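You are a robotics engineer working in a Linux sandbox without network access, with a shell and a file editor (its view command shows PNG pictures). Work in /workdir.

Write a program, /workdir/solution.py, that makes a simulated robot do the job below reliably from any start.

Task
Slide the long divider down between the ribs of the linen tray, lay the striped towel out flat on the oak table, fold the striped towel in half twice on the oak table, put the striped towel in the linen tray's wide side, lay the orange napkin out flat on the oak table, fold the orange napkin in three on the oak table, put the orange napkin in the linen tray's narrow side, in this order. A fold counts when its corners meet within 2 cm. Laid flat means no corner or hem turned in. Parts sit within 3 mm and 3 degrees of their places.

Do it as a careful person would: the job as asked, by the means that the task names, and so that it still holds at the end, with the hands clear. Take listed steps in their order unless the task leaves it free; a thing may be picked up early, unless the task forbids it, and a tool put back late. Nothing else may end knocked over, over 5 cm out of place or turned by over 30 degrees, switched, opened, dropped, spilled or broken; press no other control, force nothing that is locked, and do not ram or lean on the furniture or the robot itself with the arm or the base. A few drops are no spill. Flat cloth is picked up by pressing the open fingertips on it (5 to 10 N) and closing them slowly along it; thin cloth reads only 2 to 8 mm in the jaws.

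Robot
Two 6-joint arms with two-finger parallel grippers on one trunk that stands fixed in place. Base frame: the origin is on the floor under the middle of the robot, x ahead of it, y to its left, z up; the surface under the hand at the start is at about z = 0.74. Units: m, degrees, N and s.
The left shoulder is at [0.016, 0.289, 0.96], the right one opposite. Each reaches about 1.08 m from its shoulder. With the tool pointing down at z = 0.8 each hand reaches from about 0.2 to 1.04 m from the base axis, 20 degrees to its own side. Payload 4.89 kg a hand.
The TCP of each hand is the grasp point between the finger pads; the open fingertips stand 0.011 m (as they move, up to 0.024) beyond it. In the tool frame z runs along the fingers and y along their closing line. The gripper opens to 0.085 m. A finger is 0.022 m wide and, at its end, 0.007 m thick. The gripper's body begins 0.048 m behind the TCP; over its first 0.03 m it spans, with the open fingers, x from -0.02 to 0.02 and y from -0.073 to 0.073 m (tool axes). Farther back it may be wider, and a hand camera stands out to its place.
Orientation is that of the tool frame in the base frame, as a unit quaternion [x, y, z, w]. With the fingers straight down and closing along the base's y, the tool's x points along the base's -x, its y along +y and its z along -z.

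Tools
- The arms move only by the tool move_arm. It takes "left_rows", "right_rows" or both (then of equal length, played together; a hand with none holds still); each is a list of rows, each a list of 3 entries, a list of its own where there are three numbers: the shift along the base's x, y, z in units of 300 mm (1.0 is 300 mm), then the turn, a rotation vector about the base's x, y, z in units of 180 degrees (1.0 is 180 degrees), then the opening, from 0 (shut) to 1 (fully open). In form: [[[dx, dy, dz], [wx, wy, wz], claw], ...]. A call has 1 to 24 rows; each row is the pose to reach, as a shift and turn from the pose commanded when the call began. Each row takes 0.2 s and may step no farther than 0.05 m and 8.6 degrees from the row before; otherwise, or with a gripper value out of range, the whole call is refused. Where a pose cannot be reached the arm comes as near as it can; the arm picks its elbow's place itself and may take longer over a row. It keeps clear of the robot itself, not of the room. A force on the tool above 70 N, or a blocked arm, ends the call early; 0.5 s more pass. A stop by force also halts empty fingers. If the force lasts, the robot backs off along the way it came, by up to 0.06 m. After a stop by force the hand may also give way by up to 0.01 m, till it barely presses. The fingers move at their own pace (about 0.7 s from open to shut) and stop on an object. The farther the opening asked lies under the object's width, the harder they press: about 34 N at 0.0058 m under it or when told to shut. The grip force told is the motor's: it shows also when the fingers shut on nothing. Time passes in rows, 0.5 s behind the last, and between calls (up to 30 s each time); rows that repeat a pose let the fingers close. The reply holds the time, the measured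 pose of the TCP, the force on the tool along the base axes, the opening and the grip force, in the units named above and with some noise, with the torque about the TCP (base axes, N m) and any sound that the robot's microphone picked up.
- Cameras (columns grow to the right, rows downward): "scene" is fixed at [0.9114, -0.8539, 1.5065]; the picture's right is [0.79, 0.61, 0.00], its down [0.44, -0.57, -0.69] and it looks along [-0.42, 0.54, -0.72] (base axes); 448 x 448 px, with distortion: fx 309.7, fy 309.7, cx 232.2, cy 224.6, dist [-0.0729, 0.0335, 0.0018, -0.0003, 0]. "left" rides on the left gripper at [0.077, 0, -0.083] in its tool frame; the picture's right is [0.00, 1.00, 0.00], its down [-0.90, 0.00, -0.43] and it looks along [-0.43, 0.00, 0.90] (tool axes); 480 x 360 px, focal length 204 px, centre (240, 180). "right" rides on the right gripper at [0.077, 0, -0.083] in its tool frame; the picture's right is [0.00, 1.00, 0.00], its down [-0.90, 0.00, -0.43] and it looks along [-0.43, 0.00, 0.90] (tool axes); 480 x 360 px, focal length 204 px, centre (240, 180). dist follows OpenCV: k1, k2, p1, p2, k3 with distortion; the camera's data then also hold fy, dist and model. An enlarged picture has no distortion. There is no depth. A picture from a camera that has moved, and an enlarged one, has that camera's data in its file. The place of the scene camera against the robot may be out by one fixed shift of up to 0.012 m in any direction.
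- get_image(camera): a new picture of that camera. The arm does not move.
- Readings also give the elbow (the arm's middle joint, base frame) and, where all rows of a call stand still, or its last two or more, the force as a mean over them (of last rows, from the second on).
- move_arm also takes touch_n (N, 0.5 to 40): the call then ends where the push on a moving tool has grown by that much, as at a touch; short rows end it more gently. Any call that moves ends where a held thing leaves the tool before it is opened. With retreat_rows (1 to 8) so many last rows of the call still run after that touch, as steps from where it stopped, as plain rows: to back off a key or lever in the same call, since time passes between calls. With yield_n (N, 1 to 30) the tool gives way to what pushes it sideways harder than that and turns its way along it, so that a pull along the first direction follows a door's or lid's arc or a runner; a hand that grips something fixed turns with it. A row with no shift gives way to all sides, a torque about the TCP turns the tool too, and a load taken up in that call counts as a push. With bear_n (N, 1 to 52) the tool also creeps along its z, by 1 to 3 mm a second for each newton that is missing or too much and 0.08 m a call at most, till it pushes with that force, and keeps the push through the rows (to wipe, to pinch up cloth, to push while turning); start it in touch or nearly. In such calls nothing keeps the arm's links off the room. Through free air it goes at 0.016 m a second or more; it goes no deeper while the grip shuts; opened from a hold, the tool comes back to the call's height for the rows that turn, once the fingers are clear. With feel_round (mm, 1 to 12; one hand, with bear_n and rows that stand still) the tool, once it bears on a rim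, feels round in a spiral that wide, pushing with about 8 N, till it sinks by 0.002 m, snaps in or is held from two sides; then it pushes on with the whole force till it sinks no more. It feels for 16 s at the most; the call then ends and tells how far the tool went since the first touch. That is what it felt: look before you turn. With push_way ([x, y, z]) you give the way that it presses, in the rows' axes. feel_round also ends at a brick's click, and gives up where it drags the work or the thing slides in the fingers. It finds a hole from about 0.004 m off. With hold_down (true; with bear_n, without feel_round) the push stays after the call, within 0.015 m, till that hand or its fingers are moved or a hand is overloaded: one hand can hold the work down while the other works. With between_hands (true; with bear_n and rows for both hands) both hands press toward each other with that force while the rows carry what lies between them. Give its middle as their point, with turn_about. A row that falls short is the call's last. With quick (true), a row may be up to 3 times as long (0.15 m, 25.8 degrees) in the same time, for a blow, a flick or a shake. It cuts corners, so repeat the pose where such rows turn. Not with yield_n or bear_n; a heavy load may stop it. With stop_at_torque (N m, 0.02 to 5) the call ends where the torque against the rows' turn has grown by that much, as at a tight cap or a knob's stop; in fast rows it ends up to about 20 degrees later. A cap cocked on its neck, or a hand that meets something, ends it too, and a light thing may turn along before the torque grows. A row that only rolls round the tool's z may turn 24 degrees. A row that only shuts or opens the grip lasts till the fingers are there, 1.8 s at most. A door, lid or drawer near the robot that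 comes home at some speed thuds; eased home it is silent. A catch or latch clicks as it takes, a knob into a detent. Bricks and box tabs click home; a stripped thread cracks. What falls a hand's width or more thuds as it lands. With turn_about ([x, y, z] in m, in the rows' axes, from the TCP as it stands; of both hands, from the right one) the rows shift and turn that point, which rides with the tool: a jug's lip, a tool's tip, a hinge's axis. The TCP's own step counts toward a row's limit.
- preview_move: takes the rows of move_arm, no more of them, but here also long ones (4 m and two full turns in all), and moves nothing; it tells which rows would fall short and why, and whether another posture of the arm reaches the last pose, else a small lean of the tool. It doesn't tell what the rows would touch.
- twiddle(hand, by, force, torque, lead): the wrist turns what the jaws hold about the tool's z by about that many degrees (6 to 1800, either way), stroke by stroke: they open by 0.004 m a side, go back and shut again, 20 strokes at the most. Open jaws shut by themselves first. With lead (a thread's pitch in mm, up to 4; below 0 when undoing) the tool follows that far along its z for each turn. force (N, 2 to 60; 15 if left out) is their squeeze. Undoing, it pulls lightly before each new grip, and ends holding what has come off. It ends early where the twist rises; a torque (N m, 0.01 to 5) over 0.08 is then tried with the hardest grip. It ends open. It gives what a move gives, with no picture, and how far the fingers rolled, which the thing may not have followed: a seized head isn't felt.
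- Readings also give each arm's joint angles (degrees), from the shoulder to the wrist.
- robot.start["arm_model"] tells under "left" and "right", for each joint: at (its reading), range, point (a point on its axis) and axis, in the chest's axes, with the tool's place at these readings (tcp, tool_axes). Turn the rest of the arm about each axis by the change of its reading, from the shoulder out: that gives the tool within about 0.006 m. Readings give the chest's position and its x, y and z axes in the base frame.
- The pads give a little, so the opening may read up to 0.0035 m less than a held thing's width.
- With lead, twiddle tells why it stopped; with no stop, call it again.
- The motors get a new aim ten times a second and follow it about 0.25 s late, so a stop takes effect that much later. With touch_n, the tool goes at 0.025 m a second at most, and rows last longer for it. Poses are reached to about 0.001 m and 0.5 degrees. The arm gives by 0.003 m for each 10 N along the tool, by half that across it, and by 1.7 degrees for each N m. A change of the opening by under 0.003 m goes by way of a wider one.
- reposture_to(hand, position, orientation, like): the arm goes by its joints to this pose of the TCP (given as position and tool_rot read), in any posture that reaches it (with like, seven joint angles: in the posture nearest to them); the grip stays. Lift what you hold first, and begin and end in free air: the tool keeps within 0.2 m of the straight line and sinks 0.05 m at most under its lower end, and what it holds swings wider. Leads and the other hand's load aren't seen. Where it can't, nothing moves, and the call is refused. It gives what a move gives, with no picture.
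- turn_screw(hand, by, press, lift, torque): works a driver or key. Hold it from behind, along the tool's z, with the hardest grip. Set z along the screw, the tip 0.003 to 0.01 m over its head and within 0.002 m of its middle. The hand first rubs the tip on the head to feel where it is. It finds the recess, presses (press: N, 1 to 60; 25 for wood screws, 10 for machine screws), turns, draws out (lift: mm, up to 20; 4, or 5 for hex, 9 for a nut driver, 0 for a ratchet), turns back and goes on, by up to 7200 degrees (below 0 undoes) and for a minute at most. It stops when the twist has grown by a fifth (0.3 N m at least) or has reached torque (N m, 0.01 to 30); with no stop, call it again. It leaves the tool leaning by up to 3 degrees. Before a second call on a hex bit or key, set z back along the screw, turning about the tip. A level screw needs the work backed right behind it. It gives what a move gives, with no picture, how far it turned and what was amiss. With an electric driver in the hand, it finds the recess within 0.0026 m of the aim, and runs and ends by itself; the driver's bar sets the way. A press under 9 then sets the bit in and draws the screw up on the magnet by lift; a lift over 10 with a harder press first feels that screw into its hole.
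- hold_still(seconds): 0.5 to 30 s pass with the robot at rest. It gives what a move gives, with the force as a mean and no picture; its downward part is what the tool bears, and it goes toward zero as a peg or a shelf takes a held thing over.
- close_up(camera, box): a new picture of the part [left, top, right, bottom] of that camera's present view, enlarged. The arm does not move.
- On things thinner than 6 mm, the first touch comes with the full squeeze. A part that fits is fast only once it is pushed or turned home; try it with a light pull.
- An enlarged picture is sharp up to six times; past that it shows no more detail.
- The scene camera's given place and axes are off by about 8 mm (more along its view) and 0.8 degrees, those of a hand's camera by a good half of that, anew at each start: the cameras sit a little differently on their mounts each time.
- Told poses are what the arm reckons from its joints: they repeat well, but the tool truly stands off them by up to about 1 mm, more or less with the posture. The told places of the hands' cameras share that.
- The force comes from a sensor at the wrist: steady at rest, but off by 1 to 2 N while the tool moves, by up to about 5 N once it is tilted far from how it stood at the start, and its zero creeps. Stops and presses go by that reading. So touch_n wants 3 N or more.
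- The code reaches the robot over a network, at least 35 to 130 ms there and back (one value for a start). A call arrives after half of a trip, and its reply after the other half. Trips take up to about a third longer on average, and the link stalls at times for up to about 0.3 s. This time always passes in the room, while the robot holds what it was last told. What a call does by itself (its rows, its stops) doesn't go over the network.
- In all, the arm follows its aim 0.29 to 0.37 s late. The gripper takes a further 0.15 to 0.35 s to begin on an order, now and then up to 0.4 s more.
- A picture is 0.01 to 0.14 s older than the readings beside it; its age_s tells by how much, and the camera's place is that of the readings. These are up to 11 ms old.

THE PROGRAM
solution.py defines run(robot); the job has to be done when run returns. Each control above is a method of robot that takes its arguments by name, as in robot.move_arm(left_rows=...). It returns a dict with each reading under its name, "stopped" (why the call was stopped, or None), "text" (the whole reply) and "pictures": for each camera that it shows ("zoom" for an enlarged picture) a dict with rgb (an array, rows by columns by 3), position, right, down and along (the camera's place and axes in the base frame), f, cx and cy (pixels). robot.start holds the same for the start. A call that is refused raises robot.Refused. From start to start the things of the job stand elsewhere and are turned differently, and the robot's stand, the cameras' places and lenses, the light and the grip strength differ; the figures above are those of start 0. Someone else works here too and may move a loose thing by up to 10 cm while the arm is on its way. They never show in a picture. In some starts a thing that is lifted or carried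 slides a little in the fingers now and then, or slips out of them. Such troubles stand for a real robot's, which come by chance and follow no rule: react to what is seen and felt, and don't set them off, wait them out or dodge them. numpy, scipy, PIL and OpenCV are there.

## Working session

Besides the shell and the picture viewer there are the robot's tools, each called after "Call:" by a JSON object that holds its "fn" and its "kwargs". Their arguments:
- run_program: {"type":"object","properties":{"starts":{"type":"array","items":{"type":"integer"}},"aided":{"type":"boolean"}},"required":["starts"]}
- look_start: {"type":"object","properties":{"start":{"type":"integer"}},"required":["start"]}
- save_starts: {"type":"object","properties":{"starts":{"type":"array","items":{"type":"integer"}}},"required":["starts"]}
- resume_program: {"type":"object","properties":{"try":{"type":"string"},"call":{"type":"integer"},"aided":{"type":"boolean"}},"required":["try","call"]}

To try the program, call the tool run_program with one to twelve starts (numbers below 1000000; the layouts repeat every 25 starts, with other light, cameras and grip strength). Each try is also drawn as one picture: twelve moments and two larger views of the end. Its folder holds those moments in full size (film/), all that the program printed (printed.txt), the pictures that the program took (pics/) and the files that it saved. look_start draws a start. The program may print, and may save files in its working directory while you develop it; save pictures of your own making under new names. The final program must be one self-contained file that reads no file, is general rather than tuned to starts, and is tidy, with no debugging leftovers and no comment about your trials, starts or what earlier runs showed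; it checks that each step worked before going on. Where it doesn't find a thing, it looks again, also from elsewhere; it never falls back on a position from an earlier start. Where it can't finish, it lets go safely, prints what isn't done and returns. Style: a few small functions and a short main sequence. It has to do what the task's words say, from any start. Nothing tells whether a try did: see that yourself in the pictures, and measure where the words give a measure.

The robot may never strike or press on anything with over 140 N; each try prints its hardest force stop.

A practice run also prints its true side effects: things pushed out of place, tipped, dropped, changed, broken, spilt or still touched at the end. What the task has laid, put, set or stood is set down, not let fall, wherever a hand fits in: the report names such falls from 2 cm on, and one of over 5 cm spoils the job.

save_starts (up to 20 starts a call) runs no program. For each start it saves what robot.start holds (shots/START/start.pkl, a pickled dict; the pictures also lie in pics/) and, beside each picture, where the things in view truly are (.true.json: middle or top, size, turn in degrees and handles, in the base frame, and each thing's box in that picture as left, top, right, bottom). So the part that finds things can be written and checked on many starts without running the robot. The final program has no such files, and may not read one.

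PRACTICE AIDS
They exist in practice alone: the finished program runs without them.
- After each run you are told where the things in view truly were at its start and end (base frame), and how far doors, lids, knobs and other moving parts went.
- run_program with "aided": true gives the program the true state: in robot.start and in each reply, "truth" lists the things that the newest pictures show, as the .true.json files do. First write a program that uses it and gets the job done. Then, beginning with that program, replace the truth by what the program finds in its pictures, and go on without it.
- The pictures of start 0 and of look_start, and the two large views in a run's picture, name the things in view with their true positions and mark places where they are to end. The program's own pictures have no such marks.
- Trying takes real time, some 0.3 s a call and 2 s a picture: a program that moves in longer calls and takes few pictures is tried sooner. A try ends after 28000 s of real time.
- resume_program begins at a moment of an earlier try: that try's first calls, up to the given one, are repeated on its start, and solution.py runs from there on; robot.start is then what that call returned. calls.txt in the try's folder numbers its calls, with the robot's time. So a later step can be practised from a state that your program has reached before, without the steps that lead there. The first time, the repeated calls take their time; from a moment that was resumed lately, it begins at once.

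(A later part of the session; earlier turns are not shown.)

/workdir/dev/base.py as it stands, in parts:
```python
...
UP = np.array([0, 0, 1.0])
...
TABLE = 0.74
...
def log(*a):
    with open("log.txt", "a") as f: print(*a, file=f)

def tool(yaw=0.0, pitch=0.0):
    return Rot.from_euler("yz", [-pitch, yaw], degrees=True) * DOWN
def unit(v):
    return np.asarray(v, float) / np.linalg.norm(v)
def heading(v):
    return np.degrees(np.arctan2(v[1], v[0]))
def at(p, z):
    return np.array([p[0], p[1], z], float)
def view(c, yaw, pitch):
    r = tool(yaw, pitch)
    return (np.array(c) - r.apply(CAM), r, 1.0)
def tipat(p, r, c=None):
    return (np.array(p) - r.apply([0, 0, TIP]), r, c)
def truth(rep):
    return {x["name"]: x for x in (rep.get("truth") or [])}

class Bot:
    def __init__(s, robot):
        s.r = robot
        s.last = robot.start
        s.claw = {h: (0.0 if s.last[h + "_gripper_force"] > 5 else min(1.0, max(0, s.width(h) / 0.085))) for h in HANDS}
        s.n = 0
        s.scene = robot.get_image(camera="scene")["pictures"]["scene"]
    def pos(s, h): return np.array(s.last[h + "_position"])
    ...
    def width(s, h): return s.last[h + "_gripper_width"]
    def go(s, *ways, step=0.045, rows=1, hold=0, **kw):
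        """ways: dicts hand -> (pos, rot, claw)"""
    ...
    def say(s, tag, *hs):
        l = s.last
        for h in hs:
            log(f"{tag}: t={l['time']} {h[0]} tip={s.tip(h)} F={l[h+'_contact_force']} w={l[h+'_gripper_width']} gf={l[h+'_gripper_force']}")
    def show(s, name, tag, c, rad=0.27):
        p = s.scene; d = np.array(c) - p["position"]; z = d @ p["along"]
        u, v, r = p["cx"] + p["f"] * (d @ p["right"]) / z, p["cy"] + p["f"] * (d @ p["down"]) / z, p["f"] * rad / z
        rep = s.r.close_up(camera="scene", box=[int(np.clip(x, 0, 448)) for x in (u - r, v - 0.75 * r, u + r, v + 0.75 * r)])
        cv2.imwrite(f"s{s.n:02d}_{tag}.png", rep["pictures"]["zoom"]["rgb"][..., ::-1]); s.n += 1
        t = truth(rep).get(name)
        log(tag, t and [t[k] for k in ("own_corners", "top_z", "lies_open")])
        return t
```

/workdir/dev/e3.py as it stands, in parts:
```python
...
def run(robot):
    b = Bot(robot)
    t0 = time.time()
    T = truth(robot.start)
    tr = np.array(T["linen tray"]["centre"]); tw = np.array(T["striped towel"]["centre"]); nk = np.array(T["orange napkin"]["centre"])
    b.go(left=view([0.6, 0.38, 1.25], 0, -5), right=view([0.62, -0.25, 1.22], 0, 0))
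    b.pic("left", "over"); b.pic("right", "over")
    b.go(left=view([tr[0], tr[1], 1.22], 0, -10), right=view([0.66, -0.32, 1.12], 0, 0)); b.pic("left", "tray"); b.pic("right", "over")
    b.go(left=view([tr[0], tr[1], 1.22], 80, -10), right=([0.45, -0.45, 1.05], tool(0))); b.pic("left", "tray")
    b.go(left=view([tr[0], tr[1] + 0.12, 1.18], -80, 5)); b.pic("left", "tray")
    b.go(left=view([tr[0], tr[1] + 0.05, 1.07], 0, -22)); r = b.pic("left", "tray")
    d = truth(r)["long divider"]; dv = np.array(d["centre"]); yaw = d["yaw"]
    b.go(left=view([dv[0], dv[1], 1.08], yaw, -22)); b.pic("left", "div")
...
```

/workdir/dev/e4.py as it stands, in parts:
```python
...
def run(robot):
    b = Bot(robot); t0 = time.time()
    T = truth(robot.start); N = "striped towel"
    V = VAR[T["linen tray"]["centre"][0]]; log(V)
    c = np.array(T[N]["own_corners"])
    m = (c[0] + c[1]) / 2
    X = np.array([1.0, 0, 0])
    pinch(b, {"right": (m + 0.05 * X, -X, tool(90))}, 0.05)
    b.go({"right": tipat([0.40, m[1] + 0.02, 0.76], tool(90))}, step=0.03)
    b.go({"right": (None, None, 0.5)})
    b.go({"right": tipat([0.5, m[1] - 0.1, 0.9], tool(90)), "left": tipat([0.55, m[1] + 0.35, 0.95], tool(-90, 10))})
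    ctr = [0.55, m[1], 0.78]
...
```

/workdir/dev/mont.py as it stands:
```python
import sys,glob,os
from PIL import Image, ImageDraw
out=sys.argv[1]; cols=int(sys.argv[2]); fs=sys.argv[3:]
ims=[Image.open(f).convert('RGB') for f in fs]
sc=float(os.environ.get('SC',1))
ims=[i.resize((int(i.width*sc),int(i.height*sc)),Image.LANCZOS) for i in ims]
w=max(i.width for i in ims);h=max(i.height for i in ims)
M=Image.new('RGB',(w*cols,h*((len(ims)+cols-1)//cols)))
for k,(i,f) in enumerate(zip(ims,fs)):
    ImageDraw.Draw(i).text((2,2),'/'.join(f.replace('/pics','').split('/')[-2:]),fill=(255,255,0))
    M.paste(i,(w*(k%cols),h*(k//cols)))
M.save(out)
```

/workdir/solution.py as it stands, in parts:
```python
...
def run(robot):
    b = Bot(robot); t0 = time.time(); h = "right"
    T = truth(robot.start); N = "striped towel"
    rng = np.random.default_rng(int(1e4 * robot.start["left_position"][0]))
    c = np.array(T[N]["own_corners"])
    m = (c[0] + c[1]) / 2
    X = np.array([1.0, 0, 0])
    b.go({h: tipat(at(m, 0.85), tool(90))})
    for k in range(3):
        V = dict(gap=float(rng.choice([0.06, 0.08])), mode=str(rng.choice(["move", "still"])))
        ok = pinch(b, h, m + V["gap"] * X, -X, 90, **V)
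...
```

```bash
cd /workdir; cat > dev/cloth1.py <<'E'
def snap(b, h):
    cv2.imwrite(f"s{b.n:02d}_{h}.png", b.r.get_image(camera=h)["pictures"][h]["rgb"][..., ::-1]); b.n += 1

def pinch(b, grips, gap=0.04, force=9.5):
    """grips: hand -> (pinch centre, outward dir, rot)"""
    hs = list(grips)
    def pose(z): return {h: tipat(at(grips[h][0], z), grips[h][2], gap / 0.085) for h in hs}
    b.go(pose(TABLE + 0.07))
    for attempt in range(2):
        b.go(pose(TABLE + 0.008))
        for k in range(5):
            b.go({h: (None,) for h in hs}, rows=3, bear_n=force)
            if all(b.last[h + "_contact_force"][2] > force - 2.5 for h in hs): break
        b.say("bear", *hs)
        for k in range(3):
            for h in hs: b.claw[h] = b.width(h) / 0.085
            if not b.go({h: (None, None, 0.1) for h in hs}, rows=1 + int(max(b.claw[h] for h in hs) * 6), bear_n=force): break
        b.say("near", *hs)
        b.go({h: (None, None, 0.0) for h in hs})
        b.go({h: (b.pos(h) + UP * 0.02,) for h in hs}, step=0.01); b.say("up", *hs)
        hs = [h for h in hs if b.width(h) < 0.0008]
        if not hs: return
    raise RuntimeError("no grip")

def edge_grips(a, c, centre, s, side, lean):
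    """a: left corner, c: right corner"""
    v = unit(at(a - c, 0)); u = np.cross(v, UP)
    if u @ (a - centre) < 0: u = -u
    return {"left": (at(a - u * s - v * side, TABLE), u, tool(heading(-v), lean[0])), "right": (at(c - u * s + v * side, TABLE), u, tool(heading(v), lean[1]))}

def fold(b, grips, get_targets, roll, arc, zend, name, c, open_to=0.45):
    def way(t, targets):
        w = {}
        for h, (p, u, r) in grips.items():
            D = np.linalg.norm(at(targets[h] - p, 0))
            f = (1 - np.cos(np.pi * t)) / 2
            q = p + (targets[h] - p) * f
            z = TABLE + max(zend + arc * D * np.sin(np.pi * t) ** 1.5, 0.025 if t < 0.5 else 0)
            w[h] = tipat(at(q, z), Rot.from_rotvec(np.cross(u, UP) * np.radians(roll) * f) * r)
        return w
    ts = np.linspace(0, 1, 13)[1:]
    b.go(*[way(t, get_targets()) for t in ts[:8]], step=0.03); b.show(name, "mid", c); snap(b, "right")
    b.go(*[way(t, get_targets()) for t in ts[8:]], step=0.02); b.say("end", *grips); b.show(name, "end", c); snap(b, "right")
    b.go({h: (None, None, open_to) for h in grips})
    b.go({h: (b.pos(h) + UP * 0.012 - grips[h][1] * 0.04,) for h in grips}, {h: (b.pos(h) + UP * 0.1 - grips[h][1] * 0.04, grips[h][2]) for h in grips}, step=0.025)
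    snap(b, "right")

def lay(b, grips, end, u, length, name, ctr, z0=TABLE, back=0.04):
    """hang the cloth, then lay it so that the grips' middle ends at end, moving along u"""
    mid = np.mean([g[0] for g in grips.values()], 0)
    turn = Rot.from_euler("z", heading(u) - heading(next(iter(grips.values()))[1]), degrees=True)
    def pose(p, z, T=turn): return {h: tipat(at(p + T.apply(g[0] - mid), z0 + z), T * g[2]) for h, g in grips.items()}
    top = end - u * (length + back)
    u0 = next(iter(grips.values()))[1]
    b.go(pose(mid - u0 * length * 0.35, length * 0.7, Rot.identity()), pose(top, length + 0.04), step=0.04); b.say("hang", *grips)
    b.show(name, "hang", at(top, 0.9), 0.3)
    b.go(pose(end - u * 0.045, 0.03), pose(end, 0.008), step=0.03); b.say("laid", *grips)
    b.go({h: (None, None, 0.45) for h in grips})
    b.go(pose(end + u * 0.03, 0.03), pose(end, 0.12))

def corners(b, name):
    return np.array(truth(b.last)[name]["own_corners"])
def top_view(b, name, tag):
    c = corners(b, name).mean(0)
    b.go({"left": tipat([0.5, max(c[1] + 0.42, 0.1), 0.97], tool(-60, 10)), "right": view([max(0.36, c[0] - 0.08), c[1], 1.08], 0, -5)})
    snap(b, "right")
    return b.show(name, tag, c)
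E
cat > dev/e6.py <<'E'
VAR = {0.591: dict(gap=0.04, lean=(25, 20), roll=0, arc=0.35, arc2=0.35),   #0
       0.619: dict(gap=0.04, lean=(15, 15), roll=30, arc=0.35, arc2=0.35),  #5
       0.676: dict(gap=0.032, lean=(10, 10), roll=30, arc=0.2, arc2=0.15),  #18
       0.596: dict(gap=0.032, lean=(10, 10), roll=0, arc=0.2, arc2=0.15),   #19
       0.662: dict(gap=0.036, lean=(5, 5), roll=15, arc=0.35, arc2=0.35, two=1),  #2
       0.633: dict(gap=0.036, lean=(5, 5), roll=0, arc=0.45, arc2=0.3, two=1),  #23
       0.653: dict(nap=1, gap=0.04, lean=(10, 5), roll=0, arc=0.35),  #1
       0.712: dict(nap=1, gap=0.032, lean=(10, 5), roll=30, arc=0.35),  #9
       0.663: dict(nap=1, gap=0.032, lean=(10, 5), roll=0, arc=0.35)}  #12
X = np.array([1.0, 0, 0]); Y = np.array([0, 1.0, 0])
def towel(b, V):
    N = "striped towel"; s = V["gap"] / 2 + 0.011
    c = corners(b, N); m = (c[0] + c[1]) / 2
    pinch(b, {"right": (m + 0.03 * X, -X, tool(90))}, 0.07)
    b.go({"right": tipat([0.39, m[1] + 0.02, 0.76], tool(90))}, step=0.04)
    b.go({"right": (None, None, 0.6)})
    b.go({"right": (b.pos("right") + UP * 0.06,)})
    b.go({"right": tipat([0.55, m[1] - 0.1, 0.87], tool(90)), "left": tipat([0.55, m[1] + 0.3, 0.92], tool(-90, 10))})
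    ctr = [0.55, m[1], 0.78]
    c = np.array(b.show(N, "dragged", ctr)["own_corners"])
    g = edge_grips(c[3], c[2], c.mean(0), s, 0.022, V["lean"])
    pinch(b, g, V["gap"]); snap(b, "right")
    yc = (c[2] + c[3])[1] / 2
    lay(b, g, np.array([0.69 if yc < -0.36 else 0.73, yc, 0]), X, 0.37, N, ctr)
    c = np.array(b.show(N, "flat", ctr)["own_corners"])
    i, j = ((3, 2), (0, 1)) if V.get("two") else ((0, 1), (3, 2))
    g = edge_grips(c[i[0]], c[i[1]], c.mean(0), s, 0.022, V["lean"])
    pinch(b, g, V["gap"])
    def tg():
        k = corners(b, N)
        return {h: x[0] for h, x in edge_grips(k[j[0]], k[j[1]], c.mean(0), s + V["gap"] / 2, 0.022, V["lean"]).items()}
    fold(b, g, tg, V["roll"], V["arc"], 0.012, N, ctr)
    t = top_view(b, N, "fold1"); c = np.array(t["own_corners"]); log(t["corners"]); log("ERR1", c[0] - c[3], c[1] - c[2])
    l, r = c[j[0]], c[j[1]]
    w = unit(at(l - r, 0)); back = np.cross(UP, w)
    if V.get("two"):
        b.go({"right": tipat(at(l, 0.9), tool(0)), "left": tipat(at(l + [0.2, 0.2, 0], 0.95), tool(-150))})
        g = edge_grips(l - back * 0.2, l, np.array(t["centre"]), s, 0.022, (10, 5))
        tg = lambda: {h: x[0] for h, x in edge_grips(corners(b, N)[j[1]] - back * 0.2, corners(b, N)[j[1]], np.array(t["centre"]), s + V["gap"] / 2, 0.022, V["lean"]).items()}
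    else:
        g = {"right": (at(l + back * 0.095 - w * s, TABLE), w, tool(heading(w) - 90))}
        tg = lambda: {"right": corners(b, N)[j[1]] + back * 0.095 + w * (s + V["gap"] / 2)}
    pinch(b, g, V["gap"])
    fold(b, g, tg, V["roll"], V["arc2"], 0.016, N, ctr)
    if V.get("two"): b.go({"left": tipat(at(l + [0.2, 0.2, 0], 0.95), tool(-150))})
    t = top_view(b, N, "fold2"); c = np.array(t["own_corners"]); log(t["corners"]); log("ERR2", *(c - c[j[1]]))
def napkin(b, V):
    N = "orange napkin"; s = V["gap"] / 2 + 0.011
    c = corners(b, N); d = unit(at(c[2] - c[3], 0)); m = (c[0] + c[3]) / 2 + d * 0.05
    pinch(b, {"right": (m, -X, tool(heading(d)))}, 0.06)
    b.go({"right": tipat(at(m - [0.1, 0.02, 0], 0.76), tool(25))}, {"right": tipat([0.45, m[1] - 0.25, 0.76], tool(60))}, step=0.04)
    b.go({"right": (None, None, 0.6)})
    b.go({"right": (b.pos("right") + UP * 0.06,)})
    c = np.array(top_view(b, N, "dragged")["own_corners"]); ctr = c.mean(0)
    g = edge_grips(c[2], c[3], c.mean(0), s, 0.022, V["lean"])
    b.go({h: tipat(at(g[h][0] + Y * (0.1 if h == "left" else 0), 0.92), g[h][2]) for h in g})
    pinch(b, g, V["gap"]); snap(b, "right")
    lay(b, g, np.array([0.39, m[1] - 0.1, 0]), -X, 0.22, N, ctr)
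    c = np.array(b.show(N, "flat", ctr)["own_corners"]); L = np.linalg.norm(c[2] - c[1])
    for i, j in (((2, 3), (1, 0)), ((1, 0), (2, 3))):
        k = corners(b, N)
        g = edge_grips(k[i[0]], k[i[1]], c.mean(0), s, 0.022, V["lean"]); u = g["left"][1]
        pinch(b, g, V["gap"])
        def tg():
            k = corners(b, N); v = unit(at(k[j[0]] - k[j[1]], 0))
            off = u * ((L / 3 if i[0] == 2 else -L / 3 + 0.008) + s + V["gap"] / 2)
            return {"left": k[j[0]] + off - v * 0.022, "right": k[j[1]] + off + v * 0.022}
        fold(b, g, tg, V["roll"], V["arc"], 0.014, N, ctr)
        t = b.show(N, "fold", ctr); log(t["corners"])
    top_view(b, N, "done")
def run(robot):
    b = Bot(robot); t0 = time.time()
    V = VAR[truth(robot.start)["linen tray"]["centre"][0]]; log(V)
    try: (napkin if V.get("nap") else towel)(b, V)
    except Exception as e:
        import traceback; log(traceback.format_exc()); print(repr(e))
    print(time.time() - t0)
E
cat dev/base.py dev/cloth1.py dev/e6.py > solution.py
```

```text
(no output)
```

Call:
{"fn": "run_program", "kwargs": {"starts": [0,5,18,19,2,23,1,9,12], "aided": true}}

```text
start 0: the program ran to its end; ended at 95 s after 63 calls; force stops 0; side effects: none; picture: runs/010_start0/film.png
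truly, at the start (base frame, m): linen tray middle [0.591, 0.185, 0.762], turned -92.0 degrees; long divider middle [0.626, 0.418, 0.777], turned 0.0 degrees; striped towel middle [0.74, -0.418, 0.745], its own corners [[0.664, -0.275, 0.741], [0.654, -0.558, 0.741], [0.855, -0.56, 0.741], [0.835, -0.274, 0.741]], 48% lying open; oak table top [0.58, 0.02, 0.74], turned -90.0 degrees; linen tray's wide side top [0.593, 0.256, 0.745], turned -92.0 degrees; orange napkin middle [0.71, -0.145, 0.748], its own corners [[0.571, -0.144, 0.742], [0.812, -0.228, 0.741], [0.861, -0.111, 0.741], [0.604, -0.048, 0.741]], 45% lying open; linen tray's narrow side top [0.589, 0.084, 0.745], turned -92.0 degrees; divider stand middle [0.626, 0.418, 0.755], turned 0.0 degrees
truly, at the end (base frame, m): linen tray middle [0.591, 0.185, 0.762], turned -92.0 degrees; long divider middle [0.626, 0.418, 0.777], turned 0.0 degrees; striped towel middle [0.619, -0.457, 0.749], its own corners [[0.599, -0.49, 0.778], [0.552, -0.516, 0.752], [0.681, -0.558, 0.741], [0.691, -0.276, 0.746]], 31% lying open; oak table top [0.58, 0.02, 0.74], turned -90.0 degrees; linen tray's wide side top [0.593, 0.256, 0.745], turned -92.0 degrees; orange napkin middle [0.71, -0.145, 0.748], its own corners [[0.571, -0.144, 0.742], [0.812, -0.228, 0.741], [0.861, -0.111, 0.741], [0.604, -0.048, 0.741]], 45% lying open; linen tray's narrow side top [0.589, 0.084, 0.745], turned -92.0 degrees; folded yellow t-shirt middle [0.665, -0.755, 0.771], turned -89.0 degrees; folded yellow t-shirt middle [0.675, -0.751, 0.75], turned -91.0 degrees; divider stand middle [0.626, 0.418, 0.755], turned 0.0 degrees; teal t-shirt middle [0.389, -0.759, 0.773], its own corners (two of the hem, then the upper outer ends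) [[0.434, -0.753, 0.743], [0.393, -0.747, 0.741], [0.342, -0.687, 0.741], [0.408, -0.861, 0.741]], the middle of its top edge [0.335, -0.773, 0.747], 21% lying open
210.87573623657227

start 5: the program ran to its end; ended at 100 s after 63 calls; force stops 0; side effects: none; picture: runs/010_start5/film.png
truly, at the start (base frame, m): linen tray middle [0.619, 0.294, 0.762], turned -88.0 degrees; long divider middle [0.621, 0.555, 0.777], turned 7.0 degrees; striped towel middle [0.739, -0.323, 0.745], its own corners [[0.673, -0.175, 0.741], [0.64, -0.459, 0.741], [0.848, -0.472, 0.741], [0.842, -0.186, 0.741]], 49% lying open; oak table top [0.58, 0.12, 0.74], turned -90.0 degrees; linen tray's wide side top [0.617, 0.365, 0.745], turned -88.0 degrees; orange napkin middle [0.796, -0.032, 0.744], its own corners [[0.66, -0.022, 0.741], [0.907, -0.104, 0.741], [0.946, 0.018, 0.741], [0.688, 0.065, 0.741]], 52% lying open; linen tray's narrow side top [0.623, 0.193, 0.745], turned -88.0 degrees; divider stand middle [0.621, 0.555, 0.755], turned 7.0 degrees
truly, at the end (base frame, m): linen tray middle [0.619, 0.294, 0.762], turned -88.0 degrees; long divider middle [0.621, 0.555, 0.777], turned 7.0 degrees; striped towel middle [0.665, -0.339, 0.747], its own corners [[0.602, -0.399, 0.76], [0.612, -0.439, 0.745], [0.756, -0.453, 0.741], [0.758, -0.167, 0.741]], 39% lying open; oak table top [0.58, 0.12, 0.74], turned -90.0 degrees; linen tray's wide side top [0.617, 0.365, 0.745], turned -88.0 degrees; orange napkin middle [0.796, -0.032, 0.744], its own corners [[0.66, -0.022, 0.741], [0.907, -0.104, 0.741], [0.946, 0.018, 0.741], [0.688, 0.065, 0.741]], 52% lying open; linen tray's narrow side top [0.623, 0.193, 0.745], turned -88.0 degrees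; folded yellow t-shirt middle [0.665, -0.655, 0.771], turned -89.0 degrees; folded yellow t-shirt middle [0.675, -0.651, 0.75], turned -91.0 degrees
236.2018392086029

start 18: the program ran to its end; ended at 84 s after 42 calls; force stops 0; side effects: ln towel is still touched; picture: runs/010_start18/film.png
truly, at the start (base frame, m): linen tray middle [0.676, 0.291, 0.762], turned -90.0 degrees; long divider middle [0.683, 0.549, 0.777], turned 8.0 degrees; striped towel middle [0.85, -0.319, 0.745], its own corners [[0.779, -0.174, 0.741], [0.76, -0.457, 0.741], [0.961, -0.465, 0.741], [0.949, -0.179, 0.741]], 48% lying open; oak table top [0.63, 0.12, 0.74], turned -90.0 degrees; linen tray's wide side top [0.677, 0.362, 0.745], turned -90.0 degrees; orange napkin middle [0.82, -0.038, 0.744], its own corners [[0.682, -0.043, 0.741], [0.938, -0.099, 0.741], [0.964, 0.027, 0.741], [0.702, 0.046, 0.741]], 52% lying open; linen tray's narrow side top [0.675, 0.19, 0.745], turned -90.0 degrees; divider stand middle [0.683, 0.549, 0.755], turned 8.0 degrees
truly, at the end (base frame, m): linen tray middle [0.676, 0.291, 0.762], turned -90.0 degrees; long divider middle [0.683, 0.549, 0.777], turned 8.0 degrees; striped towel middle [0.548, -0.291, 0.743], its own corners [[0.448, -0.132, 0.741], [0.393, -0.414, 0.741], [0.744, -0.455, 0.741], [0.705, -0.179, 0.741]], 84% lying open; oak table top [0.63, 0.12, 0.74], turned -90.0 degrees; linen tray's wide side top [0.677, 0.362, 0.745], turned -90.0 degrees; orange napkin middle [0.82, -0.038, 0.744], its own corners [[0.682, -0.043, 0.741], [0.938, -0.099, 0.741], [0.964, 0.027, 0.741], [0.702, 0.046, 0.741]], 52% lying open; linen tray's narrow side top [0.675, 0.19, 0.745], turned -90.0 degrees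; teal t-shirt middle [0.439, -0.659, 0.773], its own corners (two of the hem, then the upper outer ends) [[0.484, -0.653, 0.743], [0.443, -0.647, 0.741], [0.392, -0.587, 0.741], [0.458, -0.761, 0.741]], the middle of its top edge [0.385, -0.673, 0.747], 21% lying open; folded yellow t-shirt middle [0.715, -0.655, 0.771], turned -89.0 degrees; folded yellow t-shirt middle [0.725, -0.651, 0.75], turned -91.0 degrees
RuntimeError('no grip')
181.60974216461182

start 19: the program ran to its end; ended at 128 s after 78 calls; force stops 0; side effects: none; picture: runs/010_start19/film.png
truly, at the start (base frame, m): linen tray middle [0.596, 0.283, 0.762], turned -95.0 degrees; long divider middle [0.625, 0.565, 0.777], turned 9.0 degrees; striped towel middle [0.75, -0.327, 0.745], its own corners [[0.671, -0.186, 0.741], [0.67, -0.471, 0.741], [0.872, -0.464, 0.741], [0.839, -0.18, 0.741]], 49% lying open; oak table top [0.58, 0.12, 0.74], turned -90.0 degrees; linen tray's wide side top [0.601, 0.354, 0.745], turned -95.0 degrees; orange napkin middle [0.749, -0.049, 0.744], its own corners [[0.615, -0.024, 0.741], [0.851, -0.132, 0.741], [0.905, -0.016, 0.741], [0.653, 0.06, 0.741]], 52% lying open; linen tray's narrow side top [0.588, 0.182, 0.745], turned -95.0 degrees; divider stand middle [0.625, 0.565, 0.755], turned 9.0 degrees
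truly, at the end (base frame, m): linen tray middle [0.596, 0.283, 0.762], turned -95.0 degrees; long divider middle [0.625, 0.565, 0.777], turned 9.0 degrees; striped towel middle [0.646, -0.353, 0.749], its own corners [[0.629, -0.438, 0.801], [0.594, -0.419, 0.743], [0.717, -0.457, 0.741], [0.744, -0.183, 0.758]], 36% lying open; oak table top [0.58, 0.12, 0.74], turned -90.0 degrees; linen tray's wide side top [0.601, 0.354, 0.745], turned -95.0 degrees; orange napkin middle [0.749, -0.049, 0.744], its own corners [[0.615, -0.024, 0.741], [0.851, -0.132, 0.741], [0.905, -0.016, 0.741], [0.653, 0.06, 0.741]], 52% lying open; linen tray's narrow side top [0.588, 0.182, 0.745], turned -95.0 degrees; folded yellow t-shirt middle [0.665, -0.655, 0.771], turned -89.0 degrees; folded yellow t-shirt middle [0.675, -0.651, 0.75], turned -91.0 degrees; teal t-shirt middle [0.389, -0.659, 0.773], its own corners (two of the hem, then the upper outer ends) [[0.434, -0.653, 0.743], [0.393, -0.647, 0.741], [0.342, -0.587, 0.741], [0.408, -0.761, 0.741]], the middle of its top edge [0.335, -0.673, 0.747], 21% lying open
309.90286588668823

start 2: the program ran to its end; ended at 128 s after 76 calls; force stops 0; side effects: none; picture: runs/010_start2/film.png
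truly, at the start (base frame, m): linen tray middle [0.662, 0.382, 0.762], turned -88.0 degrees; long divider middle [0.684, 0.641, 0.777], turned 2.0 degrees; striped towel middle [0.83, -0.22, 0.745], its own corners [[0.747, -0.079, 0.741], [0.749, -0.364, 0.741], [0.952, -0.356, 0.741], [0.918, -0.072, 0.741]], 48% lying open; oak table top [0.63, 0.22, 0.74], turned -90.0 degrees; linen tray's wide side top [0.66, 0.453, 0.745], turned -88.0 degrees; orange napkin middle [0.849, 0.046, 0.744], its own corners [[0.712, 0.045, 0.741], [0.965, -0.018, 0.741], [0.994, 0.108, 0.741], [0.734, 0.134, 0.741]], 52% lying open; linen tray's narrow side top [0.665, 0.281, 0.745], turned -88.0 degrees; divider stand middle [0.684, 0.641, 0.755], turned 2.0 degrees
truly, at the end (base frame, m): linen tray middle [0.662, 0.382, 0.762], turned -88.0 degrees; long divider middle [0.684, 0.641, 0.777], turned 2.0 degrees; striped towel middle [0.48, -0.267, 0.75], its own corners [[0.39, -0.304, 0.769], [0.392, -0.351, 0.741], [0.489, -0.337, 0.744], [0.444, -0.312, 0.766]], 28% lying open; oak table top [0.63, 0.22, 0.74], turned -90.0 degrees; linen tray's wide side top [0.66, 0.453, 0.745], turned -88.0 degrees; orange napkin middle [0.849, 0.046, 0.744], its own corners [[0.712, 0.045, 0.741], [0.965, -0.018, 0.741], [0.994, 0.108, 0.741], [0.734, 0.134, 0.741]], 52% lying open; linen tray's narrow side top [0.665, 0.281, 0.745], turned -88.0 degrees; teal t-shirt middle [0.439, -0.559, 0.773], its own corners (two of the hem, then the upper outer ends) [[0.484, -0.553, 0.743], [0.443, -0.547, 0.741], [0.392, -0.487, 0.741], [0.458, -0.661, 0.741]], the middle of its top edge [0.385, -0.573, 0.747], 21% lying open; folded yellow t-shirt middle [0.715, -0.555, 0.771], turned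 -89.0 degrees; folded yellow t-shirt middle [0.725, -0.551, 0.75], turned -91.0 degrees
315.22246384620667

start 23: the program ran to its end; ended at 119 s after 67 calls; force stops 0; side effects: none; picture: runs/010_start23/film.png
truly, at the start (base frame, m): linen tray middle [0.633, 0.339, 0.762], turned -91.0 degrees; long divider middle [0.652, 0.614, 0.777], turned 1.0 degrees; striped towel middle [0.736, -0.271, 0.745], its own corners [[0.659, -0.129, 0.741], [0.651, -0.412, 0.741], [0.853, -0.412, 0.741], [0.83, -0.127, 0.741]], 48% lying open; oak table top [0.58, 0.17, 0.74], turned -90.0 degrees; linen tray's wide side top [0.633, 0.41, 0.745], turned -91.0 degrees; orange napkin middle [0.793, -0.007, 0.744], its own corners [[0.672, -0.077, 0.742], [0.926, -0.009, 0.741], [0.893, 0.116, 0.741], [0.649, 0.017, 0.741]], 53% lying open; linen tray's narrow side top [0.631, 0.238, 0.745], turned -91.0 degrees; divider stand middle [0.652, 0.614, 0.755], turned 1.0 degrees
truly, at the end (base frame, m): linen tray middle [0.633, 0.339, 0.762], turned -91.0 degrees; long divider middle [0.652, 0.614, 0.777], turned 1.0 degrees; striped towel middle [0.434, -0.27, 0.75], its own corners [[0.352, -0.331, 0.755], [0.336, -0.33, 0.741], [0.391, -0.345, 0.744], [0.455, -0.243, 0.748]], 26% lying open; oak table top [0.58, 0.17, 0.74], turned -90.0 degrees; linen tray's wide side top [0.633, 0.41, 0.745], turned -91.0 degrees; orange napkin middle [0.793, -0.007, 0.744], its own corners [[0.671, -0.076, 0.741], [0.926, -0.009, 0.741], [0.893, 0.116, 0.741], [0.649, 0.017, 0.741]], 53% lying open; linen tray's narrow side top [0.631, 0.238, 0.745], turned -91.0 degrees; teal t-shirt middle [0.389, -0.609, 0.773], its own corners (two of the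 hem, then the upper outer ends) [[0.434, -0.603, 0.743], [0.393, -0.597, 0.741], [0.342, -0.537, 0.741], [0.408, -0.711, 0.741]], the middle of its top edge [0.335, -0.623, 0.747], 21% lying open; folded yellow t-shirt middle [0.665, -0.605, 0.771], turned -89.0 degrees; folded yellow t-shirt middle [0.675, -0.601, 0.75], turned -91.0 degrees
276.0976014137268

start 1: the program ran to its end; ended at 81 s after 44 calls; force stops 0; side effects: ln napkin is still touched; picture: runs/010_start1/film.png
truly, at the start (base frame, m): linen tray middle [0.653, 0.242, 0.762], turned -90.0 degrees; long divider middle [0.711, 0.519, 0.777], turned 11.0 degrees; striped towel middle [0.779, -0.384, 0.745], its own corners [[0.71, -0.237, 0.741], [0.686, -0.52, 0.741], [0.887, -0.532, 0.741], [0.881, -0.245, 0.741]], 48% lying open; oak table top [0.63, 0.07, 0.74], turned -90.0 degrees; linen tray's wide side top [0.653, 0.313, 0.745], turned -90.0 degrees; orange napkin middle [0.841, -0.095, 0.744], its own corners [[0.729, -0.174, 0.741], [0.974, -0.082, 0.741], [0.927, 0.037, 0.741], [0.696, -0.088, 0.741]], 53% lying open; linen tray's narrow side top [0.653, 0.141, 0.745], turned -90.0 degrees; divider stand middle [0.711, 0.519, 0.755], turned 11.0 degrees
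truly, at the end (base frame, m): linen tray middle [0.653, 0.242, 0.762], turned -90.0 degrees; long divider middle [0.711, 0.519, 0.777], turned 11.0 degrees; striped towel middle [0.779, -0.384, 0.745], its own corners [[0.71, -0.237, 0.741], [0.686, -0.52, 0.741], [0.887, -0.532, 0.741], [0.881, -0.245, 0.741]], 48% lying open; oak table top [0.63, 0.07, 0.74], turned -90.0 degrees; linen tray's wide side top [0.653, 0.313, 0.745], turned -90.0 degrees; orange napkin middle [0.465, -0.218, 0.746], its own corners [[0.55, -0.374, 0.741], [0.599, -0.114, 0.741], [0.435, -0.081, 0.741], [0.433, -0.339, 0.741]], 68% lying open; linen tray's narrow side top [0.653, 0.141, 0.745], turned -90.0 degrees; teal t-shirt middle [0.439, -0.709, 0.773], its own corners (two of the hem, then the upper outer ends) [[0.484, -0.703, 0.743], [0.443, -0.696, 0.741], [0.392, -0.636, 0.741], [0.458, -0.811, 0.741]], the middle of its top edge [0.385, -0.723, 0.747], 21% lying open
RuntimeError('no grip')
252.33127450942993

start 9: the program ran to its end; ended at 97 s after 67 calls; force stops 0; side effects: none; picture: runs/010_start9/film.png
truly, at the start (base frame, m): linen tray middle [0.712, 0.38, 0.762], turned -92.0 degrees; long divider middle [0.732, 0.618, 0.777], turned 0.0 degrees; striped towel middle [0.886, -0.227, 0.745], its own corners [[0.815, -0.082, 0.741], [0.799, -0.368, 0.741], [1.001, -0.37, 0.741], [0.983, -0.084, 0.741]], 49% lying open; oak table top [0.68, 0.22, 0.74], turned -90.0 degrees; linen tray's wide side top [0.715, 0.451, 0.745], turned -92.0 degrees; orange napkin middle [0.83, 0.066, 0.747], its own corners [[0.714, -0.011, 0.742], [0.962, 0.057, 0.741], [0.935, 0.179, 0.741], [0.689, 0.085, 0.741]], 46% lying open; linen tray's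 narrow side top [0.708, 0.279, 0.745], turned -92.0 degrees
truly, at the end (base frame, m): linen tray middle [0.712, 0.38, 0.762], turned -92.0 degrees; long divider middle [0.732, 0.618, 0.777], turned 0.0 degrees; striped towel middle [0.886, -0.227, 0.745], its own corners [[0.815, -0.082, 0.741], [0.799, -0.368, 0.741], [1.001, -0.37, 0.741], [0.983, -0.084, 0.741]], 49% lying open; oak table top [0.68, 0.22, 0.74], turned -90.0 degrees; linen tray's wide side top [0.715, 0.451, 0.745], turned -92.0 degrees; orange napkin middle [0.374, -0.123, 0.749], its own corners [[0.344, -0.244, 0.741], [0.4, -0.016, 0.751], [0.389, 0.012, 0.741], [0.366, -0.214, 0.74]], 30% lying open; linen tray's narrow side top [0.708, 0.279, 0.745], turned -92.0 degrees
245.0497443675995

start 12: the program ran to its end; ended at 81 s after 41 calls; force stops 0; side effects: ln napkin is still touched; picture: runs/010_start12/film.png
truly, at the start (base frame, m): linen tray middle [0.663, 0.286, 0.762], turned -87.0 degrees; long divider middle [0.693, 0.541, 0.777], turned 6.0 degrees; striped towel middle [0.83, -0.32, 0.745], its own corners [[0.751, -0.177, 0.741], [0.747, -0.463, 0.741], [0.947, -0.46, 0.741], [0.922, -0.174, 0.741]], 49% lying open; oak table top [0.63, 0.12, 0.74], turned -90.0 degrees; linen tray's wide side top [0.659, 0.357, 0.745], turned -87.0 degrees; orange napkin middle [0.867, -0.045, 0.747], its own corners [[0.732, -0.075, 0.741], [0.987, -0.103, 0.741], [1.004, 0.028, 0.741], [0.741, 0.023, 0.741]], 46% lying open; linen tray's narrow side top [0.668, 0.185, 0.745], turned -87.0 degrees; divider stand middle [0.693, 0.541, 0.755], turned 6.0 degrees
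truly, at the end (base frame, m): linen tray middle [0.663, 0.286, 0.762], turned -87.0 degrees; long divider middle [0.693, 0.541, 0.777], turned 6.0 degrees; striped towel middle [0.83, -0.32, 0.745], its own corners [[0.751, -0.177, 0.741], [0.747, -0.463, 0.741], [0.947, -0.46, 0.741], [0.922, -0.174, 0.741]], 49% lying open; oak table top [0.63, 0.12, 0.74], turned -90.0 degrees; linen tray's wide side top [0.659, 0.357, 0.745], turned -87.0 degrees; orange napkin middle [0.449, -0.152, 0.746], its own corners [[0.445, -0.299, 0.741], [0.607, -0.097, 0.741], [0.393, 0.007, 0.744], [0.387, -0.232, 0.741]], 67% lying open; linen tray's narrow side top [0.668, 0.185, 0.745], turned -87.0 degrees; teal t-shirt middle [0.439, -0.659, 0.773], its own corners (two of the hem, then the upper outer ends) [[0.484, -0.653, 0.743], [0.443, -0.646, 0.741], [0.392, -0.586, 0.741], [0.458, -0.761, 0.741]], the middle of its top edge [0.385, -0.673, 0.747], 21% lying open
RuntimeError('no grip')
228.3744716644287
```

```bash
cd /workdir/runs; for s in 0 5 18 19 2 23; do echo == $s; grep -e "^{" -e ERR -e ^flat -e '!' -e Error 010_start$s/log.txt | cut -c1-200; grep ^up 010_start$s/log.txt | sed 's/.* w=//' | tr '\n' ';'; echo; done
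```

```text
== 0
{'gap': 0.04, 'lean': (25, 20), 'roll': 0, 'arc': 0.35, 'arc2': 0.35}
flat [[[0.321, -0.262, 0.741], [0.369, -0.546, 0.741], [0.682, -0.559, 0.741], [0.73, -0.288, 0.741]], 0.772, 0.84]
ERR1 [-0.054  0.011  0.002] [-0.125  0.038  0.014]
ERR2 [-0.082  0.068  0.037] [-0.129  0.042  0.011] [0. 0. 0.] [0.01  0.282 0.005]
0.0029 gf=11.5;0.002 gf=26.5;0.0023 gf=29.6;0.0125 gf=33.8;0.0023 gf=26.4;0.0029 gf=14.5;
== 5
{'gap': 0.04, 'lean': (15, 15), 'roll': 30, 'arc': 0.35, 'arc2': 0.35}
flat [[[0.413, -0.155, 0.741], [0.413, -0.445, 0.741], [0.764, -0.457, 0.741], [0.775, -0.175, 0.741]], 0.759, 0.89]
   ! 68.8 left hand out of reach, approached as far as the arm can: row 4 (row 4: joint 3 at its end (1 is at the shoulder); short by 0.006 m and 1.0 degrees)
   ! 71.6 left hand out of reach, approached as far as the arm can: row 1 (row 1: joint 3 at its end (1 is at the shoulder); short by 0.019 m and 0.0 degrees)
ERR1 [-0.147  0.01   0.005] [-0.149  0.001  0.006]
ERR2 [-0.154  0.054  0.019] [-0.144  0.014  0.004] [0. 0. 0.] [0.002 0.286 0.   ]
0.0021 gf=33.7;0.0024 gf=28.6;0.0024 gf=34.3;0.0024 gf=34.4;0.0024 gf=18.5;0.0024 gf=14.3;
== 18
{'gap': 0.032, 'lean': (10, 10), 'roll': 30, 'arc': 0.2, 'arc2': 0.15}
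flat [[[0.413, -0.131, 0.741], [0.391, -0.424, 0.741], [0.752, -0.454, 0.741], [0.706, -0.178, 0.741]], 0.758, 0.85]
   ! 78.0 stopped in row 3 (right hand): the held thing left the tool; the commanded pose is now the measured one
    raise RuntimeError("no grip")
RuntimeError: no grip
0.0021 gf=42.1;0.0016 gf=39.7;0.0021 gf=41.8;0.0 gf=20.6;0.0 gf=34.0;0.0016 gf=41.1;0.0 gf=0.9;
== 19
{'gap': 0.032, 'lean': (10, 10), 'roll': 0, 'arc': 0.2, 'arc2': 0.15}
   ! 41.1 stopped in row 3 (right hand): the held thing left the tool; the commanded pose is now the measured one
flat [[[0.353, -0.17, 0.741], [0.397, -0.455, 0.741], [0.722, -0.458, 0.741], [0.772, -0.192, 0.753]], 0.77, 0.86]
ERR1 [-0.053  0.01  -0.005] [-0.113  0.018  0.003]
   ! 107.1 stopped in row 3 (right hand): the held thing left the tool; the commanded pose is now the measured one
ERR2 [-0.088  0.019  0.06 ] [-0.123  0.038  0.002] [0. 0. 0.] [0.027 0.274 0.017]
0.0023 gf=4.5;0.0017 gf=27.8;0.0 gf=22.5;0.0023 gf=20.3;0.0023 gf=21.1;0.0 gf=22.6;0.0021 gf=20.6;0.0 gf=3.2;0.0027 gf=2.8;
== 2
{'gap': 0.036, 'lean': (5, 5), 'roll': 15, 'arc': 0.35, 'arc2': 0.35, 'two': 1}
   ! 37.5 stopped in row 3 (right hand): the held thing left the tool; the commanded pose is now the measured one
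flat [[[0.35, -0.067, 0.741], [0.373, -0.346, 0.741], [0.713, -0.364, 0.741], [0.766, -0.086, 0.741]], 0.759, 0.91]
   ! 76.2 stopped in row 3 (right hand): the held thing left the tool; the commanded pose is now the measured one
   ! 97.5 right hand out of reach, approached as far as the arm can: row 2 (row 2: the arm would meet the robot's body; short by 0.008 m and 0.0 degrees)
ERR1 [-0.061 -0.001  0.001] [-0.092 -0.007 -0.003]
   ! 119.6 left hand out of reach, approached as far as the arm can: row 2 (row 2: joint 3 at its end (1 is at the shoulder); short by 0.004 m and 0.0 degrees)
   ! 122.0 left hand out of reach, approached as far as the arm can: row 1 (row 1: joint 3 at its end (1 is at the shoulder); short by 0.019 m and 0.0 degrees)
ERR2 [-0.002  0.047  0.028] [0. 0. 0.] [0.097 0.014 0.003] [0.052 0.039 0.025]
0.0027 gf=6.3;0.0019 gf=8.2;0.0 gf=16.1;0.0023 gf=5.5;0.0027 gf=12.6;0.0 gf=16.0;0.0023 gf=10.2;0.0027 gf=20.1;0.0015 gf=19.8;
== 23
{'gap': 0.036, 'lean': (5, 5), 'roll': 0, 'arc': 0.45, 'arc2': 0.3, 'two': 1}
   ! 51.8 stopped in row 20 (right hand): the held thing left the tool; the commanded pose is now the measured one
flat [[[0.339, -0.06, 0.744], [0.337, -0.341, 0.741], [0.746, -0.401, 0.741], [0.753, -0.114, 0.741]], 0.761, 0.98]
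ERR1 [-0.066  0.007  0.   ] [-0.045  0.008 -0.004]
ERR2 [ 0.016 -0.001  0.014] [0. 0. 0.] [ 0.055 -0.015  0.003] [0.119 0.087 0.007]
0.0024 gf=7.8;0.0024 gf=7.5;0.0009 gf=22.3;0.0024 gf=21.8;0.0021 gf=14.9;0.0024 gf=7.4;0.0024 gf=15.3;
```

```bash
cd /workdir; sed -n 1,28p runs/010_start23/log.txt | cut -c1-150; SC=0.7 python3 dev/mont.py pics/m1.png 4 $(ls runs/010_start0/s*.png | sed -n '2,4p;10p') $(ls runs/010_start23/s*.png | sed -n '5,10p;12p;17p')
```

```text
{'gap': 0.036, 'lean': (5, 5), 'roll': 0, 'arc': 0.45, 'arc2': 0.3, 'two': 1}
bear: t=7.7 r tip=[ 0.6852 -0.2704  0.7345] F=[-2.1, 1.2, 14.7] w=0.0699 gf=6.2
near: t=12.8 r tip=[ 0.6843 -0.2703  0.7426] F=[-1.8, -0.5, 10.4] w=0.0093 gf=3.2
up: t=19.8 r tip=[ 0.6847 -0.2703  0.7591] F=[-0.6, 0.0, -0.4] w=0.0024 gf=7.8
dragged [[[0.425, -0.108, 0.744], [0.456, -0.384, 0.741], [0.679, -0.408, 0.741], [0.688, -0.121, 0.741]], 0.788, 0.69]
bear: t=32.3 l tip=[ 0.6582 -0.1429  0.7413] F=[-1.4, 2.0, 9.6] w=0.0372 gf=1.3
bear: t=32.3 r tip=[ 0.6506 -0.3847  0.7414] F=[-1.1, -0.5, 7.9] w=0.0363 gf=0.2
near: t=35.4 l tip=[ 0.6598 -0.1432  0.7428] F=[0.0, -0.2, 10.9] w=0.0093 gf=2.5
near: t=35.4 r tip=[ 0.6508 -0.385   0.7427] F=[-1.9, 1.0, 9.0] w=0.0081 gf=2.6
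up: t=43.0 l tip=[ 0.6578 -0.143   0.7571] F=[-0.3, -0.3, 0.6] w=0.0024 gf=7.5
up: t=43.0 r tip=[ 0.6504 -0.3844  0.7584] F=[-0.8, -0.3, 0.4] w=0.0009 gf=22.3
hang: t=46.7 l tip=[ 0.3201 -0.1427  1.1498] F=[0.0, -0.5, -0.1] w=0.0024 gf=7.5
hang: t=46.7 r tip=[ 0.3193 -0.3859  1.1496] F=[-1.1, -0.3, -0.5] w=0.0009 gf=22.1
hang [[[0.249, -0.071, 0.763], [0.334, -0.344, 0.741], [0.334, -0.399, 1.14], [0.327, -0.117, 1.134]], 1.155, 0.15]
   ! 51.8 stopped in row 20 (right hand): the held thing left the tool; the commanded pose is now the measured one
laid: t=51.8 l tip=[ 0.7304 -0.1423  0.7487] F=[-0.3, -0.5, 0.7] w=0.0024 gf=7.9
laid: t=51.8 r tip=[ 0.7306 -0.3862  0.7487] F=[-1.6, 0.5, 0.2] w=0.0 gf=15.7
flat [[[0.339, -0.06, 0.744], [0.337, -0.341, 0.741], [0.746, -0.401, 0.741], [0.753, -0.114, 0.741]], 0.761, 0.98]
bear: t=59.0 l tip=[ 0.7233 -0.1358  0.7415] F=[-1.2, 0.8, 9.4] w=0.0369 gf=1.3
bear: t=59.0 r tip=[ 0.7182 -0.3776  0.7415] F=[-0.9, 0.8, 8.5] w=0.0363 gf=0.8
near: t=61.9 l tip=[ 0.7233 -0.1364  0.7426] F=[-1.3, 0.4, 9.8] w=0.0063 gf=5.2
near: t=61.9 r tip=[ 0.718  -0.3778  0.7429] F=[-3.0, -0.1, 9.5] w=0.0072 gf=1.8
up: t=69.5 l tip=[ 0.7232 -0.136   0.7575] F=[-0.3, -1.2, 0.3] w=0.0024 gf=21.8
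up: t=69.5 r tip=[ 0.7173 -0.3777  0.7586] F=[-0.6, 1.0, 0.5] w=0.0021 gf=14.9
mid [[[0.342, -0.068, 0.743], [0.347, -0.343, 0.741], [0.474, -0.361, 0.869], [0.482, -0.08, 0.858]], 0.891, 0.48]
end: t=76.1 l tip=[ 0.3889 -0.0894  0.7526] F=[-0.4, -1.7, 3.1] w=0.0027 gf=21.9
end: t=76.1 r tip=[ 0.3938 -0.3205  0.7517] F=[-0.2, -0.2, -0.2] w=0.0021 gf=15.0
end [[[0.345, -0.061, 0.744], [0.343, -0.347, 0.741], [0.393, -0.347, 0.749], [0.403, -0.07, 0.745]], 0.77, 0.47]
```

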